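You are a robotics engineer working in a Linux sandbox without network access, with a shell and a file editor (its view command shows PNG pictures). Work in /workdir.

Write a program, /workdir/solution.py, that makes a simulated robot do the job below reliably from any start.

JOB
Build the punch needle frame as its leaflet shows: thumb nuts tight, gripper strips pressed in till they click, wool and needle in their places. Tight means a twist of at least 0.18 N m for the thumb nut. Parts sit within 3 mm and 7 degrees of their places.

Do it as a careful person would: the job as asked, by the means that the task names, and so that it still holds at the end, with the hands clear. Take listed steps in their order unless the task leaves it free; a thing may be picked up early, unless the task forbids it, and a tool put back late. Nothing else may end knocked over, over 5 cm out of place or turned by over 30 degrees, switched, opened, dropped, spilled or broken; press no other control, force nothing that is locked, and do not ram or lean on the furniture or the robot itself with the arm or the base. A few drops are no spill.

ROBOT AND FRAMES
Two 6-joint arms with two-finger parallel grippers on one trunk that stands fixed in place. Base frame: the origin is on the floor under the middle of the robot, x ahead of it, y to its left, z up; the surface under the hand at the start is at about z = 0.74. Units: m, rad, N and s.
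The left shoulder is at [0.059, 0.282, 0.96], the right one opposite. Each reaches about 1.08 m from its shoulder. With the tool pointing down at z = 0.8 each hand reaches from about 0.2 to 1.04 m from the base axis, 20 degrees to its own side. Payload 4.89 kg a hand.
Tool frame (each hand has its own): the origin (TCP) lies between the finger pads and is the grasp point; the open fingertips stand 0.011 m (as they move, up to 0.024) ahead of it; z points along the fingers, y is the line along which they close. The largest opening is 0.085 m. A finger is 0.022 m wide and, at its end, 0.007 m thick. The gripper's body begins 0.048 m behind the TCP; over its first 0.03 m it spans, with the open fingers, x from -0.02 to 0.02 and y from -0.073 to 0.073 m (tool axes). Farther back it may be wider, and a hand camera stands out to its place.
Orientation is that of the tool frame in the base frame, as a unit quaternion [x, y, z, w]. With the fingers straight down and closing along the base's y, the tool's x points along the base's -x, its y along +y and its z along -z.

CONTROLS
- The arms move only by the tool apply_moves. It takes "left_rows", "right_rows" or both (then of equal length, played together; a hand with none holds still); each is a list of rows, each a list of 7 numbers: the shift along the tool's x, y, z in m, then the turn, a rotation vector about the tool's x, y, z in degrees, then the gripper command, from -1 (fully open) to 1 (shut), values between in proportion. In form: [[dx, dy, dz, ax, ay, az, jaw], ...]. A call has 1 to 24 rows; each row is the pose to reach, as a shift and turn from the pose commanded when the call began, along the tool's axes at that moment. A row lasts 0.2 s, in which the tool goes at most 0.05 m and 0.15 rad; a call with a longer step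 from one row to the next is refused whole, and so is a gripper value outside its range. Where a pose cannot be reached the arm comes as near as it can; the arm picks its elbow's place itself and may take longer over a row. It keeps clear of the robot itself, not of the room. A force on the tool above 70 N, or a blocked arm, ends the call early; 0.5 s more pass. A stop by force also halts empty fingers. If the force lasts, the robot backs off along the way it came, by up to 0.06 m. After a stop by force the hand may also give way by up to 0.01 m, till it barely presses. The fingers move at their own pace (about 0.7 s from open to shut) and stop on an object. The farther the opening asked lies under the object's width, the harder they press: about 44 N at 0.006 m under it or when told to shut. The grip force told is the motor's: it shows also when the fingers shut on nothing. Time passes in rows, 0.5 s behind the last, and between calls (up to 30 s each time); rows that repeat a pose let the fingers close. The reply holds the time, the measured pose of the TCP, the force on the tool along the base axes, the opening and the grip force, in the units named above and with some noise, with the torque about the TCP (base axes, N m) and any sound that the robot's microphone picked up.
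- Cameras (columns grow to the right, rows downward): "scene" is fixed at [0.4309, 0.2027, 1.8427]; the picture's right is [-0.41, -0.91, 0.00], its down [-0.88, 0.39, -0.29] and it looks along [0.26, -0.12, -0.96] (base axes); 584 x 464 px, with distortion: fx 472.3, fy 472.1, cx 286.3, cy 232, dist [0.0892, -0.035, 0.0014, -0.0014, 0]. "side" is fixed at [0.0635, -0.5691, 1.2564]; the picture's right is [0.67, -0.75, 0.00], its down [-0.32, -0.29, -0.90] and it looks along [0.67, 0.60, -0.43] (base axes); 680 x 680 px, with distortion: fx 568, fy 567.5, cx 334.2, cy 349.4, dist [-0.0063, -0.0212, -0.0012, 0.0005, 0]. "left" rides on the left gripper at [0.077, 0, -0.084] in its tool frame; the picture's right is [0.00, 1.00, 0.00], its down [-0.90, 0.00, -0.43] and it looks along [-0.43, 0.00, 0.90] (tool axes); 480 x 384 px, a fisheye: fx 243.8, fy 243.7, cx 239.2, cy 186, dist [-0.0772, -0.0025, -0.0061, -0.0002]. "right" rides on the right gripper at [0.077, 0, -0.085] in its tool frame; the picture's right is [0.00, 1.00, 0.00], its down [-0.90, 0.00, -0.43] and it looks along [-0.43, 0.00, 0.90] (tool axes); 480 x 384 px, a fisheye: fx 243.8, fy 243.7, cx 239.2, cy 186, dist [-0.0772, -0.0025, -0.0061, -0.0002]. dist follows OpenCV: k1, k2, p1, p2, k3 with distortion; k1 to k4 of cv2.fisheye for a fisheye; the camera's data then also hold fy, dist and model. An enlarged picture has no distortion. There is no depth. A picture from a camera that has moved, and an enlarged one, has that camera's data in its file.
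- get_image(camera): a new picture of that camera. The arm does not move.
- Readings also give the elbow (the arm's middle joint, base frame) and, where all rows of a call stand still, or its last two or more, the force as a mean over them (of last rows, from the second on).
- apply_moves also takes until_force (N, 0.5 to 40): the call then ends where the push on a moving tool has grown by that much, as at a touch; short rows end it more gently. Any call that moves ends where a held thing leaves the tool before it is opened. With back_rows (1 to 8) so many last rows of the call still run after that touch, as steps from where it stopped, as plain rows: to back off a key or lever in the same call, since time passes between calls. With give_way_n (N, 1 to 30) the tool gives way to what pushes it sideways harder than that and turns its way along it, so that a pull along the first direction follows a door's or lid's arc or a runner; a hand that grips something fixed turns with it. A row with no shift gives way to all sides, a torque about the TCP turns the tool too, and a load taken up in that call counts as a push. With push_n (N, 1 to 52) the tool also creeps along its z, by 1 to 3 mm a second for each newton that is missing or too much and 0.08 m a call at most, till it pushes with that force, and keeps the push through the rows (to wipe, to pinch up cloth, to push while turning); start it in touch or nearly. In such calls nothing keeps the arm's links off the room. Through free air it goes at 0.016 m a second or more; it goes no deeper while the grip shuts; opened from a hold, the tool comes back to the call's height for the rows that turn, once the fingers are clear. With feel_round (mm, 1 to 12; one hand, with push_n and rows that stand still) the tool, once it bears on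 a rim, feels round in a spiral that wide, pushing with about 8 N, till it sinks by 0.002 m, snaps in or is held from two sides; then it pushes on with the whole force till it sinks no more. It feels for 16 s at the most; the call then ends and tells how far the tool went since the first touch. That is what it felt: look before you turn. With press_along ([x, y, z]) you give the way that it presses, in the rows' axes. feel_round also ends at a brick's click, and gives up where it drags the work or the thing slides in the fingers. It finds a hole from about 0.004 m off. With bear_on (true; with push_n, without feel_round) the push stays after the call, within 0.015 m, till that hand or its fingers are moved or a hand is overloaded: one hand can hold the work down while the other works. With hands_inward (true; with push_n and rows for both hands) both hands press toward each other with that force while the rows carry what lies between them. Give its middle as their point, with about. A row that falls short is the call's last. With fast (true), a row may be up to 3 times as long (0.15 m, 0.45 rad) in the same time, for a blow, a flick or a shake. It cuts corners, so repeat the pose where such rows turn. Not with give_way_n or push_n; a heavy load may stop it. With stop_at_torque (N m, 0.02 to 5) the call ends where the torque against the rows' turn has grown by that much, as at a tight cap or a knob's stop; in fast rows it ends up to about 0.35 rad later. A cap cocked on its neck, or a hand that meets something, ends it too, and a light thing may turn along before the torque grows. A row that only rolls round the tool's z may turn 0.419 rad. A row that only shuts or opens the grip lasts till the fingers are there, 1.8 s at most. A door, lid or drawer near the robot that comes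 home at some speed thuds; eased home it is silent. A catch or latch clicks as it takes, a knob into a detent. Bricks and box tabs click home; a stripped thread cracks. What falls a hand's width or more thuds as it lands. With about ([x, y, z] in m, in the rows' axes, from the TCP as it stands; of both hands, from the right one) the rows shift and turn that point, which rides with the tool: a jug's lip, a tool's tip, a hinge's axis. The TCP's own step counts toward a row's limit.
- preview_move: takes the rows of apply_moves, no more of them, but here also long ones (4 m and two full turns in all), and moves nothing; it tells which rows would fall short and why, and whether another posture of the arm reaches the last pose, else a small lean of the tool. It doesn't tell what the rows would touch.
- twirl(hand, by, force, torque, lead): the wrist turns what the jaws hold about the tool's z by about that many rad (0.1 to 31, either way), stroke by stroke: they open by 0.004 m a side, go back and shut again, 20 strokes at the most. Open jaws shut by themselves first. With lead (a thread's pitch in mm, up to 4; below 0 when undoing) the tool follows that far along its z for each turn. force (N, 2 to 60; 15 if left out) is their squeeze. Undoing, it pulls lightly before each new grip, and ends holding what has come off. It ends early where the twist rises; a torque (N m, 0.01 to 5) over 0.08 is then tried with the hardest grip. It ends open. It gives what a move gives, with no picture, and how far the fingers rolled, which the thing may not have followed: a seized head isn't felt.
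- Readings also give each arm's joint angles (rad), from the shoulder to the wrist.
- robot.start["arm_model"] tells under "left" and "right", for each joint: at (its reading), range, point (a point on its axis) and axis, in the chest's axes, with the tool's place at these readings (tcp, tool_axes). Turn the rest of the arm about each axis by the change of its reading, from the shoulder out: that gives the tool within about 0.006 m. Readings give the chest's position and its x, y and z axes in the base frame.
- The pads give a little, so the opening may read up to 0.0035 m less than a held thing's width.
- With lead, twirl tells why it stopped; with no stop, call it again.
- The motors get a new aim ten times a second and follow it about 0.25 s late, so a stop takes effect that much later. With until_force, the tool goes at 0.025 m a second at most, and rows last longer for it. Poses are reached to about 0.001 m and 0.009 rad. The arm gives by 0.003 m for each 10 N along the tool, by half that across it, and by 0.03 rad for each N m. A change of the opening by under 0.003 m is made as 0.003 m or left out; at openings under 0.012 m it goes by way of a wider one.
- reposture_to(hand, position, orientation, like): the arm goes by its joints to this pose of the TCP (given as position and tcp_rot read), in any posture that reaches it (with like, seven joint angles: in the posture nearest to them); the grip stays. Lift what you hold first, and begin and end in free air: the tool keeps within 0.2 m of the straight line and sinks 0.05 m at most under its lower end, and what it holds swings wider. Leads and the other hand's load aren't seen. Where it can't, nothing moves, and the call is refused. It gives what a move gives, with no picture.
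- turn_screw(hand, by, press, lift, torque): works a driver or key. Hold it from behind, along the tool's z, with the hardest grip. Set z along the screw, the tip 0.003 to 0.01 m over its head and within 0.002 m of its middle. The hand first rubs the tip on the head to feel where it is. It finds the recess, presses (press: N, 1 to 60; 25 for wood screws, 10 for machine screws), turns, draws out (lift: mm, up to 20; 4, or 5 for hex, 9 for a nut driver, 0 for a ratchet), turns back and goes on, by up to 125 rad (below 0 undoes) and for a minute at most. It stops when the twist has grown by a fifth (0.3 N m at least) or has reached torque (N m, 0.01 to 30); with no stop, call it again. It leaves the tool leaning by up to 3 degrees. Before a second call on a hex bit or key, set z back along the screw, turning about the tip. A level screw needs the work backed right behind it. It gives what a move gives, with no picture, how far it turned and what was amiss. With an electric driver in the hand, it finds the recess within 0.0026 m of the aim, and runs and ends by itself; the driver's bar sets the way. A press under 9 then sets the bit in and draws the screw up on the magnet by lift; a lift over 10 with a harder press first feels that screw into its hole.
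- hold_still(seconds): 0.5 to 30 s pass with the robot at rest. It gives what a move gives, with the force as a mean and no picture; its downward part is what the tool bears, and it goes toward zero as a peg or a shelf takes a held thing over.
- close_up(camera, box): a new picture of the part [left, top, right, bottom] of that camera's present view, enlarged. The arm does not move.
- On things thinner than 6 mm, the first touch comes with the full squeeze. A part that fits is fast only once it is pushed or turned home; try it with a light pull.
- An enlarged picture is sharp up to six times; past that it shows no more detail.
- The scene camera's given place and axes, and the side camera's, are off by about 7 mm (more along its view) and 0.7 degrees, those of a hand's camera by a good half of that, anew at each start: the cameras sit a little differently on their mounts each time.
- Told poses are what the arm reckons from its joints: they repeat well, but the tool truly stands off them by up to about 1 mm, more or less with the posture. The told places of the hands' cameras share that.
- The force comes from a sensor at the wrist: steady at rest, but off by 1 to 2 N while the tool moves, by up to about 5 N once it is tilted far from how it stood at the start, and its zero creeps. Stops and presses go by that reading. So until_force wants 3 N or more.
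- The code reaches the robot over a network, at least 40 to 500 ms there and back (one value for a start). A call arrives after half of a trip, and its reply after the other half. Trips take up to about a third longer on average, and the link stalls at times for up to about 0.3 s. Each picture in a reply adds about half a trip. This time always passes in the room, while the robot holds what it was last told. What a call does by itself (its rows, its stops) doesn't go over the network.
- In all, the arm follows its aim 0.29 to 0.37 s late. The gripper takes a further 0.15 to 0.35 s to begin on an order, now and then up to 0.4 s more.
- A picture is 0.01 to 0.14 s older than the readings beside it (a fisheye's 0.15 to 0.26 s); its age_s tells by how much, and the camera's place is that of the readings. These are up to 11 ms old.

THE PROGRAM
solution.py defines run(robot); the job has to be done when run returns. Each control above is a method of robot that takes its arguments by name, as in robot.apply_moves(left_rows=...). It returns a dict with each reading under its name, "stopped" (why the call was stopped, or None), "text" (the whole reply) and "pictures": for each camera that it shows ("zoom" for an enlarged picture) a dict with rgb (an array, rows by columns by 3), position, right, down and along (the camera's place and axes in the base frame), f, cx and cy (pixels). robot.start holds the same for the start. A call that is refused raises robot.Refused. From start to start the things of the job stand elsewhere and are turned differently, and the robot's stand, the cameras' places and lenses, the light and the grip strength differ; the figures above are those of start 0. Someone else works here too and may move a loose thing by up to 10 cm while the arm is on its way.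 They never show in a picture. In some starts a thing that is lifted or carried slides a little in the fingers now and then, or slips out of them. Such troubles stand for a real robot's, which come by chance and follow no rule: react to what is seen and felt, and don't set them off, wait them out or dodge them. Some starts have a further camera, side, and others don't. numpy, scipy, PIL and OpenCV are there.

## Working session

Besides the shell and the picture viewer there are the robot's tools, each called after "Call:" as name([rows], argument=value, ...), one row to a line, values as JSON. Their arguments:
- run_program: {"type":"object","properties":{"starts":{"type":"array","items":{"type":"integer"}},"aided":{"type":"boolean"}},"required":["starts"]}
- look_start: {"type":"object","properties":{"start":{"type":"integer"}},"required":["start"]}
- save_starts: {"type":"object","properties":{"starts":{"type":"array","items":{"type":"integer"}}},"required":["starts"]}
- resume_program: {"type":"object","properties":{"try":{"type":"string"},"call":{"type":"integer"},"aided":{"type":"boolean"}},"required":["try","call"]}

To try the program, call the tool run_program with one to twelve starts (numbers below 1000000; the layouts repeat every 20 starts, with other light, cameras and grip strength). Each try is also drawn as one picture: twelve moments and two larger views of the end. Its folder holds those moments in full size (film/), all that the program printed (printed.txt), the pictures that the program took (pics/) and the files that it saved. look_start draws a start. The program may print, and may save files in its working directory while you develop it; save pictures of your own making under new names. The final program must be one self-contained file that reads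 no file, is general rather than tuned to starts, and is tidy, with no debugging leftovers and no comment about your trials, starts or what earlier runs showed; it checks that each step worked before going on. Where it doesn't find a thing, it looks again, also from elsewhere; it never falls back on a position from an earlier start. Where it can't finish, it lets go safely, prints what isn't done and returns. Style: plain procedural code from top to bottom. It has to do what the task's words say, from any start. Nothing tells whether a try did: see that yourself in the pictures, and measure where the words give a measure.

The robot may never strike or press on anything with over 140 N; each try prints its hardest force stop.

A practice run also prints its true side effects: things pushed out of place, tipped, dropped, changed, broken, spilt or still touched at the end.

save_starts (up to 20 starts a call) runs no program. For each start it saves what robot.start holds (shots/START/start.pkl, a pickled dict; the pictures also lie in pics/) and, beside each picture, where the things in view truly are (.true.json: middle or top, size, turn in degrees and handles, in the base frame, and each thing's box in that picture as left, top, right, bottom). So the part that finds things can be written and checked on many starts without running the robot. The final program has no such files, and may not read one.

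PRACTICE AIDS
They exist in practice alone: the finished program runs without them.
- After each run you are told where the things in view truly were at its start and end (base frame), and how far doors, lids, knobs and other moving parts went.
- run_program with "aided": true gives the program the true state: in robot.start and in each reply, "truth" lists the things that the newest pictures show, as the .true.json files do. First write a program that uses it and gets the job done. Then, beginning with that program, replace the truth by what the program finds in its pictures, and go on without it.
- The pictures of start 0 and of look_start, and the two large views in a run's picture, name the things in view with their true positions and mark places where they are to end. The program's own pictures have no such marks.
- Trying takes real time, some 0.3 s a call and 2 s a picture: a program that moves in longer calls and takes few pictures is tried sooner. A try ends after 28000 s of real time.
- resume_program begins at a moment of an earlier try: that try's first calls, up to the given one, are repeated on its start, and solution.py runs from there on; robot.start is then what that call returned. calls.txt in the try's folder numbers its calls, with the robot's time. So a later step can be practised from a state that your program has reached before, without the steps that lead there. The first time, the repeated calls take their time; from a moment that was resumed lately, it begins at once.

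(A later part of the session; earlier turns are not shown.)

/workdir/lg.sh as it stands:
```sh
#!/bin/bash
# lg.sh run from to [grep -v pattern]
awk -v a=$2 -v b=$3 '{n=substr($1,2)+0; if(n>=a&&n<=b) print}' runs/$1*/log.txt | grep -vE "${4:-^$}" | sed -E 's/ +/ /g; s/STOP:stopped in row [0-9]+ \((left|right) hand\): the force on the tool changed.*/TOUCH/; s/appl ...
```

```bash
cd /workdir; for s in 153 159 173 163 164 174; do echo "=== $s"; cat runs/037_start$s/printed.txt; done; grep -n "long strip" runs/037_start153/log.txt | head -80 | cut -c1-200
```

```text
=== 153
[52] Setback: the spindle has slipped out.
[776] Setback: the long strip does not click in.
[818] Setback: the long strip does not click in.
[888] Setback: the long strip does not click in.
[1152] Setback: the long strip does not click in.
[1200] Setback: the long strip does not click in.
[1269] Setback: the long strip does not click in.
[1316] DONE 19 4346s
=== 159
[290] Setback: the fingers met something on their way to the short rail.
[788] Setback: the long strip does not click in.
[859] Setback: the long strip does not click in.
[1059] DONE 19 3759s
=== 173
[708] Setback: the long strip does not click in.
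[778] Setback: the long strip does not click in.
[1035] DONE 19 3683s
=== 163
[682] Setback: the long strip does not click in.
[911] DONE 19 3160s
=== 164
[762] Setback: the short strip has slipped out.
[862] Setback: the short strip does not click in.
[973] DONE 19 3461s
=== 174
[849] Setback: the short strip does not click in.
[1000] DONE 19 3511s
32:[83]     fit examine long strip 0.63 d [0.3 1.7 0.8] [ 0  0 16] at [737.1 -20.6 752.7] 
33:[83]     fit examine long strip 0.68 d [-0.1 -0.3  1. ] [-26   0   0] at [737.  -20.9 753.8] 
34:[83]     fit reconsider long strip 0.90 d [-0.  0.  0.] [0 0 0] at [737.1 -14.5 745.8] 
35:[83]     fit examine long strip 0.90 d [ 0.  0. -0.] [0 0 0] at [737.1 -14.5 745.8] 
443:[713] == 13 long strip
444:[717]     fit examine long strip 0.90 d [ 0.6 -0.1 -0. ] [0 0 2] at [737.7 -14.7 746. ] 
445:[717]     fit examine long strip 0.86 d [ 0.  0. -0.] [0 0 0] at [737.7 -14.7 746. ] 
446:[717]   plan long strip left   cost 0.36 lean 0 open 24 grasp [-0.   0.  32.7] 1s
447:[721]     fit take_hold long strip 0.95 d [-0.7 -0.4  0.1] [0 0 3] at [737.  -15.1 746.1] 
452:[728]     fit check_grip long strip 0.84 d [ 0.4 -0.2  0. ] [0 0 0] at [736.8 -15.3 796. ] 
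453:[728]     fit check_grip long strip 0.84 d [ 0.4 -0.2  0. ] [0 0 0] at [736.8 -15.3 796. ] 
454:[731]     fit check_grip long strip 0.82 d [ 0.2 -0.1  0. ] [0 0 0] at [873.4 247.7 891.5] 
455:[731]     fit check_grip long strip 0.82 d [ 0.2 -0.1  0. ] [0 0 0] at [873.4 247.7 891.5] 
460:[737]     fit check_grip long strip 0.68 d [-0.1  0.2  0. ] [0 0 0] at [872.7 246.6 855.9] 
461:[737]     fit check_grip long strip 0.89 d [-1.2  0.1  0.2] [ 0 -8  0] at [872.8 245.3 855.7] 
464:[741]     fit check_grip long strip 0.64 d [ 0.2 -0.4 -0. ] [ 0  0 -2] at [871.9 246.  854.3] 
465:[741]     fit check_grip long strip 0.79 d [ 0. -0.  0.] [ 0 -3 -7] at [871.9 246.  854.3] 
466:[741]    lower long strip 2.3 -> 1.9
503:[776]     ! the long strip does not click in
504:[776] Setback: the long strip does not click in.
509:[786] == 13 long strip
510:[790]     fit examine long strip 0.98 d [ 0.7 -0.4  0.1] [ 0  0 16] at [872.6 245.6 854.4] 
511:[790]     fit examine long strip 0.98 d [-0. -0.  0.] [0 0 0] at [872.6 245.6 854.4] 
543:[818]     ! the long strip does not click in
544:[818] Setback: the long strip does not click in.
549:[828] == 13 long strip
550:[832]     fit examine long strip 0.71 d [-0.  -0.5 -0.2] [-1  0  1] at [872.5 245.2 854.2] 
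551:[832]     fit examine long strip 0.97 d [-0.1  0.2  0.5] [-33  17  -2] at [872.2 245.1 854.7] 
552:[832]     fit examine long strip 0.97 d [-0.  0.  0.] [0 0 0] at [872.2 245.1 854.7] 
553:[832]   plan long strip left   cost 0.48 lean 2 open 24 grasp [-0.   0.  32.7] 1s
554:[836]     fit take_hold long strip 0.82 d [0.3 0.6 0.1] [ 0  0 -1] at [872.6 245.7 854.8] 
559:[842]     fit check_grip long strip 0.82 d [ 0.  -0.3  0. ] [ 0  0 -1] at [872.4 245.5 904.8] 
560:[842]     fit check_grip long strip 0.82 d [ 0.  -0.3  0. ] [ 0  0 -1] at [872.4 245.5 904.8] 
561:[844]     fit check_grip long strip 0.83 d [-0. -0. -0.] [0 0 0] at [872.3 247.4 890.8] 
562:[844]     fit check_grip long strip 0.83 d [-0. -0. -0.] [0 0 0] at [872.3 247.4 890.8] 
567:[851]     fit check_grip long strip 0.87 d [-0.   0.1 -0. ] [0 0 1] at [872.4 247.1 855.9] 
568:[851]    lower long strip 1.7 -> 1.7
607:[888]     ! the long strip does not click in
608:[888] Setback: the long strip does not click in.
613:[898] == 13 long strip
614:[903]     fit examine long strip 0.96 d [ 3.1  0.2 -0.1] [0 0 1] at [736.7 -55.3 745.7] 
615:[903]     fit examine long strip 0.97 d [ 0.   0.  -0.1] [0 0 0] at [736.7 -55.3 745.7] 
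616:[903]   plan long strip left   cost 0.36 lean 0 open 24 grasp [-0.   0.  32.7] 2s
617:[907]     fit take_hold long strip 0.99 d [ 0.2 -0.7  0.1] [0 0 4] at [736.9 -56.  746.1] 
622:[913]     fit check_grip long strip 0.65 d [-0.2 -0.2  0. ] [0 0 0] at [737.3 -56.8 795.9] 
623:[913]     fit check_grip long strip 0.65 d [-0.2 -0.2  0. ] [0 0 0] at [737.3 -56.8 795.9] 
624:[913]     fit check_grip long strip 0.91 d [ 1.  -0.1 -1.9] [  0 -28   2] at [736.5 -56.9 797.8] 
625:[916]     fit check_grip long strip 0.34 d [-0.  0. -0.] [0 0 0] at [703.4 249.5 890.9] 
626:[916]     fit scan_along long strip 0.31 d [ 0.8 -0.   0.1] [0 1 1] at [702.4 198.7 890.9] 
627:[916]     fit scan_along long strip 0.43 d [ 0.7 -0.   0.1] [0 1 1] at [702.5 203.6 890.9] 
628:[916]     fit scan_along long strip 0.52 d [ 1.2 -0.   0.1] [0 1 1] at [702.6 209.  890.9] 
629:[916]     fit scan_along long strip 0.41 d [ 1.  -0.   0.1] [0 2 0] at [702.7 213.8 890.9] 
630:[916]     fit scan_along long strip 0.49 d [ 1.9 -0.   0.1] [0 2 0] at [702.8 219.8 890.9] 
631:[916]     fit scan_along long strip 0.47 d [ 2.1 -0.   0.1] [0 2 0] at [702.9 225.  890.9] 
632:[916]     fit scan_along long strip 0.48 d [ 2.6 -0.   0.1] [0 3 0] at [703.  230.5 890.9] 
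633:[916]     fit scan_along long strip 0.53 d [ 3.1 -0.   0.1] [0 4 0] at [703.1 236.  890.9] 
634:[916]     fit scan_along long strip 0.64 d [1.6 0.  0. ] [0 2 0] at [703.2 239.5 890.9] 
635:[916]     fit scan_along long strip 0.56 d [-0.7 -0.   0. ] [0 1 0] at [703.2 242.2 890.9] 
636:[916]     fit scan_along long strip 0.91 d [ 0.5 -0.   0. ] [0 2 0] at [703.4 248.4 890.9] 
637:[916]     fit scan_along long strip 0.34 d [-3.  0. -0.] [ 0 -1  0] at [703.4 249.9 890.8] 
638:[916]     fit scan_along long strip 0.33 d [ 0.1 -0.  -0. ] [0 2 0] at [703.5 257.9 890.9] 
639:[916]     fit scan_along long strip 0.80 d [-0.5  0.  -0. ] [0 1 0] at [703.6 262.3 890.9] 
640:[916]     fit scan_along long strip 0.42 d [-0.1  0.  -0. ] [0 2 0] at [703.7 267.8 890.9] 
641:[916]     fit scan_along long strip 0.31 d [-0.  -0.  -0.1] [0 2 0] at [703.8 272.9 890.9] 
642:[916]     fit scan_along long strip 0.54 d [ 0.  0. -0.] [0 1 0] at [703.9 277.9 890.9] 
643:[916]     fit scan_along long strip 0.58 d [ 0.2  0.  -0.1] [0 2 0] at [704.  283.  890.9] 
644:[916]     fit scan_along long strip 0.57 d [ 0.   0.  -0.1] [0 2 0] at [704.1 287.9 890.9] 
645:[916]     fit scan_along long strip 0.49 d [-0.   0.  -0.1] [0 1 0] at [704.2 292.8 890.9] 
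646:[916]     fit scan_along long strip 0.54 d [ 0.2  0.  -0.1] [0 2 0] at [704.3 298.1 890.9] 
647:[916]     fit check_grip long strip 0.34 d [-0.  0. -0.] [0 0 0] at [703.4 249.5 890.9] 
648:[916]     fit check_grip long strip 0.91 d [-1.2  0.  -0. ] [0 1 1] at [703.4 248.4 890.9] 
649:[916]     fit check_grip long strip 0.91 d [ 0. -0.  0.] [0 0 0] at [703.4 248.4 890.9] 
654:[923]     fit check_grip long strip 0.93 d [-0.1  0.   0. ] [0 0 0] at [702.4 248.8 861.4] 
658:[927]     fit check_grip long strip 0.86 d [-0.1 -0.  -0. ] [0 0 1] at [700.5 252.4 855.2] 
659:[927]    lower long strip 7.9 -> 1.5
785:[1092] == 18 long strip
786:[1096]     fit examine long strip 0.67 d [-0.6 -0.7 -1.3] [ 0  0 -5] at [871.8 246.4 854.6] 
787:[1096]     fit examine long strip 0.77 d [-0.3  0.4  0.5] [-37   0 -15] at [871.5 246.6 855.1] 
788:[1096]     fit examine long strip 0.77 d [-0.  0.  0.] [0 0 0] at [871.5 246.6 855.1] 
789:[1096]   plan long strip left   cost 0.49 lean 2 open 24 grasp [-0.   0.  32.7] 1s
```

```bash
cd /workdir; W=175 ./lg.sh 037_start153 728 890 'scan_along' | cut -c1-175 | head -150
```

```text
[728] fit check_grip long strip 0.84 d [ 0.4 -0.2 0. ] [0 0 0] at [736.8 -15.3 796. ] 
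[728] fit check_grip long strip 0.84 d [ 0.4 -0.2 0. ] [0 0 0] at [736.8 -15.3 796. ] 
[731] fit check_grip long strip 0.82 d [ 0.2 -0.1 0. ] [0 0 0] at [873.4 247.7 891.5] 
[731] fit check_grip long strip 0.82 d [ 0.2 -0.1 0. ] [0 0 0] at [873.4 247.7 891.5] 
[732] fit check_base base 0.85 d [-0.9 -1.4 0.3] [0 0 3] at [786.7 215.6 764.3] 
[733] fit check_host long rail 0.43 d [-0.1 0. 0. ] [0 0 0] at [872.3 246.7 838.9] 
[735] trim [0.5 0.2 0.2] [-0. -2.8 -2.1] -> [-0.2 -0.1 0. ] [-0. -2.8 -2.1]
[736] . left {'until_force': 5.0} p [872.7 246.4 888.6] F [1.2, 0.7, 0.6] M [-0.07, 0.21, 0.01] w 12.0 g 31 TOUCH
[737] fit check_grip long strip 0.68 d [-0.1 0.2 0. ] [0 0 0] at [872.7 246.6 855.9] 
[737] fit check_grip long strip 0.89 d [-1.2 0.1 0.2] [ 0 -8 0] at [872.8 245.3 855.7] 
[738] . left {'push_n': 10, 'feel_round': 3} p [872.3 247.1 887.2] F [0.2, -1.3, 4.5] M [-0.09, 0.32, 0.75] w 12.3 g 32 the left tool went since the first touch: [-0.0002, 0.0
[740] . left {'until_force': 5.0} p [872.2 247.1 887.2] F [1.5, 0.1, 1.5] M [-0.08, 0.23, 0.38] w 12.3 g 32 TOUCH
[741] fit check_grip long strip 0.64 d [ 0.2 -0.4 -0. ] [ 0 0 -2] at [871.9 246. 854.3] 
[741] fit check_grip long strip 0.79 d [ 0. -0. 0.] [ 0 -3 -7] at [871.9 246. 854.3] 
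[741] lower long strip 2.3 -> 1.9
[744] . left {} p [872. 248.2 927. ] F [1.1, 0.5, 0.7] M [-0.05, 0.22, -0.04] w 0.0 g 27 
[745] . left {} p [872.4 245.8 914.1] F [1.2, 0.4, 1.0] M [-0.05, 0.2, 0.01] w 0.0 g 28 
[746] . left {} p [871.8 246.6 915.3] F [1.1, 0.5, 0.8] M [-0.07, 0.19, 0.03] w 0.0 g 28 
[747] . left {} p [871.1 246.2 914.3] F [1.1, 0.3, 0.9] M [-0.03, 0.22, 0.02] w 0.0 g 28 
[747] trim [ 0.6 -0.4 -0.4] [ 1.5 4.2 -5.8] -> [-0.7 0. -0.2] [-4.3 -1.4 2.7]
[748] . left {'until_force': 5.0} p [871.1 246.3 896. ] F [0.8, 0.6, 2.7] M [-0.12, 0.22, 0.0] w 0.0 g 26 TOUCH
[749] . left {'push_n': 22} p [871.1 246.2 895.6] F [-2.8, 1.9, 20.9] M [-0.3, 0.28, -0.03] w 0.0 g 26 
[750] . left {} p [871.2 246.1 896. ] F [0.5, 0.8, 5.9] M [-0.14, 0.23, 0.0] w 0.0 g 26 
[751] . left {'push_n': 36} p [871.2 246.3 895.4] F [-6.6, 2.5, 36.0] M [-0.39, 0.38, -0.06] w 0.0 g 26 
[752] . left {} p [871.3 246.1 895.9] F [-0.4, 0.9, 9.1] M [-0.17, 0.24, -0.04] w 0.0 g 26 
[753] . left {'push_n': 50} p [871.3 246.3 895.3] F [-10.0, 3.4, 49.9] M [-0.48, 0.48, -0.06] w 0.0 g 26 
[754] . left {} p [871.5 246.1 895.8] F [-1.0, 0.9, 11.3] M [-0.19, 0.27, -0.05] w 0.0 g 26 
[755] . left {} p [871.8 246.1 920.1] F [0.9, 0.4, 0.8] M [-0.05, 0.15, 0.0] w 0.0 g 28 
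[756] . left {} p [871.8 246.1 920.1] F [0.8, 0.8, 1.1] M [-0.11, 0.14, 0.01] w 0.0 g 27 
[757] . left {} p [873.1 292.4 913.3] F [1.1, 0.3, 0.8] M [-0.03, 0.15, -0.01] w 0.0 g 28 
[757] trim [-0. -0.3 -0. ] [-2.8 0. 2.7] -> [-0. -0.3 -0. ] [-2.8 0. 2.7]
[758] . left {'until_force': 5.0} p [872.8 292.7 894.2] F [1.0, 0.4, 1.5] M [-0.05, 0.16, -0.01] w 0.0 g 26 TOUCH
[759] . left {'push_n': 22} p [872.6 292.7 893.5] F [-4.0, 1.5, 22.0] M [-0.28, 0.27, -0.05] w 0.0 g 25 
[760] . left {} p [872.8 292.6 894.2] F [0.2, 0.7, 5.1] M [-0.09, 0.2, -0.03] w 0.0 g 26 
[761] . left {'push_n': 36} p [872.7 292.6 893.6] F [-6.5, 2.1, 36.5] M [-0.42, 0.36, -0.07] w 0.0 g 26 
[762] . left {} p [872.8 292.4 894.1] F [-0.6, 0.6, 7.3] M [-0.15, 0.21, -0.05] w 0.0 g 26 
[763] . left {'push_n': 50} p [872.7 292.5 893.5] F [-9.7, 2.6, 50.9] M [-0.52, 0.42, -0.05] w 0.0 g 26 
[764] . left {} p [872.8 292.3 894. ] F [-1.7, 0.9, 11.0] M [-0.21, 0.21, -0.02] w 0.0 g 26 
[765] . left {} p [872.6 292.5 918.7] F [1.0, 0.9, 0.3] M [-0.11, 0.18, -0.03] w 0.0 g 28 
[766] . left {} p [872.6 292.4 918.6] F [0.9, 0.5, 0.5] M [-0.05, 0.15, -0.02] w 0.0 g 27 
[767] . left {} p [870.1 199.2 916.1] F [1.3, 0.6, 0.6] M [-0.08, 0.23, 0.01] w 0.0 g 27 
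[768] . left {} p [870.8 199.8 915.6] F [0.9, 0.6, 0.9] M [-0.1, 0.16, 0.0] w 0.0 g 28 
[768] trim [-0.4 -0.5 0.5] [ 1.4 -1.4 -8.6] -> [ 0.3 0.1 -0. ] [-1.4 1.4 -0.1]
[769] . left {'until_force': 5.0} p [870.9 200.1 898. ] F [0.8, 0.7, 2.6] M [-0.07, 0.2, -0.01] w 0.0 g 26 TOUCH
[770] . left {'push_n': 22} p [870.9 199.9 897.4] F [-2.7, 1.8, 22.2] M [-0.26, 0.25, -0.04] w 0.0 g 26 
[771] . left {} p [870.7 200. 897.9] F [1.3, -0.2, 4.1] M [-0.12, 0.09, -0.02] w 0.0 g 26 
[772] . left {'push_n': 36} p [870.5 200.4 897.3] F [-6.0, 2.2, 35.6] M [-0.31, 0.34, -0.06] w 0.0 g 25 
[773] . left {} p [870.6 200.3 897.7] F [-0.4, 0.9, 10.5] M [-0.14, 0.22, -0.02] w 0.0 g 26 
[774] . left {'push_n': 50} p [870.6 200.4 897.2] F [-10.3, 3.4, 51.1] M [-0.42, 0.43, -0.03] w 0.0 g 26 
[775] . left {} p [870.8 200.3 897.6] F [-1.4, 1.1, 12.8] M [-0.18, 0.2, -0.04] w 0.0 g 25 
[776] . left {} p [870.4 200.1 921.7] F [1.1, 0.2, 0.6] M [-0.01, 0.18, 0.0] w 0.0 g 27 
[776] ! the long strip does not click in
[776] Setback: the long strip does not click in.
[778] fit check_base base 0.87 d [ 0.1 0.5 -1.1] [0 0 0] at [786.8 216.1 762.9] 
[781] fit relocate wide tray 0.99 d [0. 0. 0.1] [0 0 0] at [ 765.6 -110. 740.4] 
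[784] fit relocate narrow tray 0.98 d [ 0. 0. -0.1] [0 0 0] at [608.5 201.2 739.8] 
[786] fit relocate wide tray 0.99 d [-0. 0. -0.1] [0 0 0] at [713.7 557.5 739.8] 
[786] == 13 long strip
[790] fit examine long strip 0.98 d [ 0.7 -0.4 0.1] [ 0 0 16] at [872.6 245.6 854.4] 
[790] fit examine long strip 0.98 d [-0. -0. 0.] [0 0 0] at [872.6 245.6 854.4] 
[791] . left {} p [ 872.2 270.7 1015.8] F [0.8, 0.3, 0.7] M [-0.03, 0.16, -0.01] w 0.0 g 28 
[792] . left {} p [873. 246. 914.5] F [0.7, 0.3, 0.9] M [-0.04, 0.13, 0.02] w 0.0 g 28 
[793] . left {} p [873.1 246.2 914.6] F [1.0, 0.4, 0.8] M [-0.06, 0.17, 0.01] w 0.0 g 27 
[794] . left {} p [872.2 245.6 914.7] F [1.2, 0.4, 0.8] M [-0.04, 0.21, 0.01] w 0.0 g 28 
[794] trim [0.5 0.2 0.1] [ 4.2 -1.4 0.3] -> [-0.3 -0.2 0.3] [ 4.2 -1.4 0.3]
[795] . left {'until_force': 5.0} p [872.1 245.6 896.2] F [0.9, 0.4, 2.0] M [-0.05, 0.16, 0.0] w 0.0 g 26 TOUCH
[796] . left {'push_n': 22} p [872.1 245.8 895.7] F [-3.0, 2.3, 22.0] M [-0.31, 0.25, -0.02] w 0.0 g 26 
[797] . left {} p [872.2 245.7 896.2] F [0.3, 0.6, 4.9] M [-0.08, 0.16, -0.01] w 0.0 g 26 
[798] . left {'push_n': 36} p [872.2 245.9 895.6] F [-6.5, 3.0, 35.7] M [-0.4, 0.35, -0.05] w 0.0 g 26 
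[799] . left {} p [872.2 245.7 896.1] F [-0.4, 1.0, 9.4] M [-0.14, 0.19, -0.06] w 0.0 g 26 
[800] . left {'push_n': 50} p [872.3 245.9 895.4] F [-10.0, 3.5, 49.9] M [-0.43, 0.42, -0.07] w 0.0 g 26 
[801] . left {} p [872.5 245.7 895.9] F [-1.2, 1.1, 12.6] M [-0.14, 0.22, -0.06] w 0.0 g 25 
[802] . left {} p [872.5 245.6 919.9] F [0.6, 0.5, 0.2] M [-0.06, 0.12, -0.01] w 0.0 g 28 
[803] . left {} p [872.5 245.6 919.8] F [0.8, 0.6, 0.3] M [-0.08, 0.14, 0.0] w 0.0 g 28 
[804] . left {} p [872.4 292.8 914.6] F [0.9, 0.1, 0.6] M [-0.01, 0.14, 0.0] w 0.0 g 28 
[805] . left {} p [872.8 292.1 914.1] F [1.0, 0.3, 0.7] M [-0.06, 0.16, 0.0] w 0.0 g 28 
[806] . left {} p [873.5 292.2 914.2] F [0.9, 0.0, 0.8] M [0.01, 0.16, -0.02] w 0.0 g 27 
[806] trim [-0.7 0.5 0.2] [-7.1 -1.4 0.3] -> [ 0.4 -0.1 -0.2] [-4.3 -1.4 0.3]
[807] . left {'until_force': 5.0} p [874.1 292.3 894.2] F [0.5, 0.4, 2.6] M [-0.05, 0.18, -0.01] w 0.0 g 26 TOUCH
[808] . left {'push_n': 22} p [873.7 292.2 893.9] F [-3.8, 1.6, 21.9] M [-0.25, 0.29, -0.04] w 0.0 g 26 
[809] . left {} p [873.8 292.1 894.4] F [0.1, 0.8, 5.5] M [-0.09, 0.16, -0.03] w 0.0 g 26 
[810] . left {'push_n': 36} p [873.8 292.3 893.7] F [-6.3, 1.9, 36.0] M [-0.33, 0.37, -0.05] w 0.0 g 26 
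[811] . left {} p [873.8 292.1 894.3] F [1.5, 1.8, 8.1] M [-0.08, 0.14, -0.04] w 0.0 g 25 
[812] . left {'push_n': 50} p [873.7 292.3 893.6] F [-7.2, 3.6, 50.1] M [-0.45, 0.35, -0.05] w 0.0 g 26 
[813] . left {} p [873.8 292.1 894.1] F [0.7, 1.9, 11.3] M [-0.1, 0.15, -0.05] w 0.0 g 26 
[814] . left {} p [873.2 291.9 918.1] F [1.3, 0.3, 0.4] M [-0.04, 0.19, -0.02] w 0.0 g 27 
[815] . left {} p [873.2 291.9 918.1] F [1.0, 0.4, 0.3] M [-0.05, 0.16, -0.01] w 0.0 g 28 
[816] . left {} p [872.1 199.4 914.6] F [1.1, 0.5, 0.5] M [-0.05, 0.19, 0.0] w 0.0 g 28 
[816] trim [0.1 0.1 0.2] [ 1.4 -1.4 0.3] -> [0.1 0.1 0.2] [ 1.4 -1.4 0.3]
[817] . left {'until_force': 5.0} p [872.3 199.5 898. ] F [1.2, 0.6, 2.4] M [-0.07, 0.17, 0.0] w 0.0 g 26 TOUCH
[818] . left {} p [871.9 199.3 927.7] F [1.0, 0.1, 0.4] M [0.0, 0.16, -0.03] w 0.0 g 27 
[818] ! the long strip does not click in
[818] Setback: the long strip does not click in.
[820] fit check_base base 0.88 d [-0. 0.2 -1. ] [0 0 0] at [786.8 216.3 763. ] 
[823] fit relocate wide tray 0.99 d [0. 0. 0.1] [0 0 0] at [ 765.8 -110.4 740.5] 
[826] fit relocate narrow tray 0.95 d [ 0. 0. -0.] [0 0 0] at [608.2 201.1 739.9] 
[828] fit relocate wide tray 0.98 d [-0. 0. -0.1] [0 0 0] at [714.4 558. 739.8] 
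[828] == 13 long strip
[832] fit examine long strip 0.71 d [-0. -0.5 -0.2] [-1 0 1] at [872.5 245.2 854.2] 
[832] fit examine long strip 0.97 d [-0.1 0.2 0.5] [-33 17 -2] at [872.2 245.1 854.7] 
[832] fit examine long strip 0.97 d [-0. 0. 0.] [0 0 0] at [872.2 245.1 854.7] 
[832] plan long strip left cost 0.48 lean 2 open 24 grasp [-0. 0. 32.7] 1s
[836] fit take_hold long strip 0.82 d [0.3 0.6 0.1] [ 0 0 -1] at [872.6 245.7 854.8] 
[838] trim [-0.2 -0. -0.2] [-4.1 1.6 -3.5] -> [-0.1 -0.1 -0.2] [-4.1 1.6 -3.5]
[839] . left {'until_force': 5.0} p [873.4 246.7 887.1] F [0.6, 0.5, 0.7] M [-0.05, 0.14, 0.0] w 23.9 g 0 
[840] closed w 12.0 g 30 [0.6, 0.2, 0.9]
[841] . left {'until_force': 8} p [873.3 246.7 937.5] F [0.4, 0.3, 0.5] M [-0.03, 0.09, -0.02] w 12.0 g 30 
[842] fit check_grip long strip 0.82 d [ 0. -0.3 0. ] [ 0 0 -1] at [872.4 245.5 904.8] 
[842] fit check_grip long strip 0.82 d [ 0. -0.3 0. ] [ 0 0 -1] at [872.4 245.5 904.8] 
[844] fit check_grip long strip 0.83 d [-0. -0. -0.] [0 0 0] at [872.3 247.4 890.8] 
[844] fit check_grip long strip 0.83 d [-0. -0. -0.] [0 0 0] at [872.3 247.4 890.8] 
[845] fit check_base base 0.84 d [ 0.1 -0.9 0.4] [ 0 0 -1] at [786.9 215.4 764.4] 
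[846] fit check_host long rail 0.31 d [-0.1 0. -0. ] [0 0 0] at [872.4 246.5 838.9] 
[849] trim [ 0.4 -0. -0.8] [-1.5 -1.2 2.5] -> [-0.1 0.9 0.4] [-1.5 -1.2 2.5]
[850] . left {'until_force': 5.0} p [872.6 247.2 888.6] F [1.3, 0.4, 0.2] M [-0.08, 0.13, -0.03] w 12.0 g 30 TOUCH
[851] fit check_grip long strip 0.87 d [-0. 0.1 -0. ] [0 0 1] at [872.4 247.1 855.9] 
[851] lower long strip 1.7 -> 1.7
[854] . left {} p [872.7 247.1 929. ] F [1.0, 0.4, 0.2] M [-0.04, 0.16, -0.01] w 0.0 g 28 
[855] . left {} p [872.5 247. 916.5] F [0.5, 0.7, 0.9] M [-0.1, 0.09, 0.01] w 0.0 g 29 
[856] . left {} p [872.5 247. 916.5] F [0.5, 0.6, 0.9] M [-0.06, 0.1, 0.01] w 0.0 g 28 
[857] . left {} p [872.5 247. 916.5] F [0.7, 0.8, 0.8] M [-0.1, 0.11, 0.01] w 0.0 g 29 
[857] trim [ 0.1 -0.2 0.6] [-1.4 -1.4 0.1] -> [ 0.1 -0.2 0.6] [-1.4 -1.4 0.1]
[858] . left {'until_force': 5.0} p [872.4 247.3 896.4] F [1.1, 0.3, 2.0] M [-0.05, 0.17, -0.02] w 0.0 g 26 TOUCH
[859] . left {'push_n': 22} p [872.7 247.7 895.4] F [-3.1, 1.7, 22.3] M [-0.26, 0.24, -0.05] w 0.0 g 26 
[860] . left {} p [872.6 247.6 896.1] F [0.6, 0.6, 5.1] M [-0.1, 0.15, -0.03] w 0.0 g 25 
[861] . left {'push_n': 36} p [872.3 247.9 895.3] F [-4.9, 3.4, 35.4] M [-0.34, 0.29, -0.06] w 0.0 g 26 
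[862] . left {} p [872.3 247.8 895.7] F [1.8, 1.9, 10.1] M [-0.12, 0.1, -0.02] w 0.0 g 26 
[863] . left {'push_n': 50} p [872.3 247.9 895.2] F [-7.9, 4.3, 49.2] M [-0.43, 0.34, -0.02] w 0.0 g 26 
[864] . left {} p [872.4 247.8 895.7] F [1.4, 2.0, 12.0] M [-0.16, 0.16, -0.02] w 0.0 g 26 
[865] . left {} p [871.8 247.1 918.8] F [0.9, 0.4, 0.4] M [-0.05, 0.15, -0.04] w 0.0 g 29 
[866] . left {} p [871.8 247.1 918.7] F [1.0, 0.5, 0.3] M [-0.06, 0.18, -0.03] w 0.0 g 29 
[867] . left {} p [873.1 294.1 916.4] F [1.0, 0.3, 0.6] M [-0.03, 0.17, -0.02] w 0.0 g 29 
[868] . left {} p [873. 293.9 915.3] F [1.0, 0.7, 0.5] M [-0.09, 0.16, -0.01] w 0.0 g 29 
[869] . left {} p [872.4 293.4 916.1] F [1.0, 0.4, 0.7] M [-0.04, 0.17, -0.04] w 0.0 g 29 
[869] trim [0.4 0.5 0.5] [-4.2 -1.4 0.1] -> [-0.3 -0.2 0.2] [-1.4 -1.4 0.1]
[870] . left {'until_force': 5.0} p [872.8 293.6 894.8] F [0.9, 0.6, 2.3] M [-0.1, 0.17, 0.0] w 0.0 g 26 TOUCH
[871] . left {'push_n': 22} p [872.7 293.8 893.6] F [-0.2, 2.6, 22.4] M [-0.28, 0.2, -0.02] w 0.0 g 26 
[872] . left {} p [872.6 293.3 894.1] F [0.6, 0.6, 4.6] M [-0.12, 0.17, 0.0] w 0.0 g 26 
[873] . left {'push_n': 36} p [872.2 293.5 893.5] F [-5.7, 1.9, 35.1] M [-0.39, 0.29, -0.07] w 0.0 g 26 
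[874] . left {} p [872.3 293.3 894. ] F [-0.7, 0.7, 9.1] M [-0.16, 0.18, -0.02] w 0.0 g 26 
[875] . left {'push_n': 50} p [872.3 293.5 893.3] F [-8.5, 2.5, 49.4] M [-0.5, 0.37, -0.06] w 0.0 g 26 
[876] . left {} p [872.3 293.3 893.9] F [1.4, 1.9, 11.0] M [-0.17, 0.18, 0.0] w 0.0 g 26 
[877] . left {} p [872.4 293.5 918. ] F [0.7, 0.8, 0.4] M [-0.12, 0.12, -0.04] w 0.0 g 29 
[878] . left {} p [872.4 293.4 917.9] F [0.7, 0.7, 0.4] M [-0.11, 0.12, -0.02] w 0.0 g 29 
[879] . left {} p [871.8 200.4 915.8] F [0.9, 0.8, 0.3] M [-0.13, 0.17, -0.02] w 0.0 g 29 
[880] . left {} p [871.8 200.8 916. ] F [1.0, 0.7, 0.3] M [-0.1, 0.18, -0.01] w 0.0 g 29 
[880] trim [-0.3 -0.3 -0.2] [ 2.8 -0. 0.1] -> [-0.3 0.1 0. ] [-0. -0. 0.1]
[881] . left {'until_force': 5.0} p [871.7 200.9 898. ] F [0.9, 0.9, 2.4] M [-0.13, 0.19, -0.02] w 0.0 g 26 TOUCH
[882] . left {'push_n': 22} p [871.7 200.9 897.4] F [-2.6, 2.2, 22.4] M [-0.32, 0.26, -0.04] w 0.0 g 26 
[883] . left {} p [871.8 200.8 897.8] F [0.4, 0.9, 5.5] M [-0.12, 0.17, -0.02] w 0.0 g 26 
```

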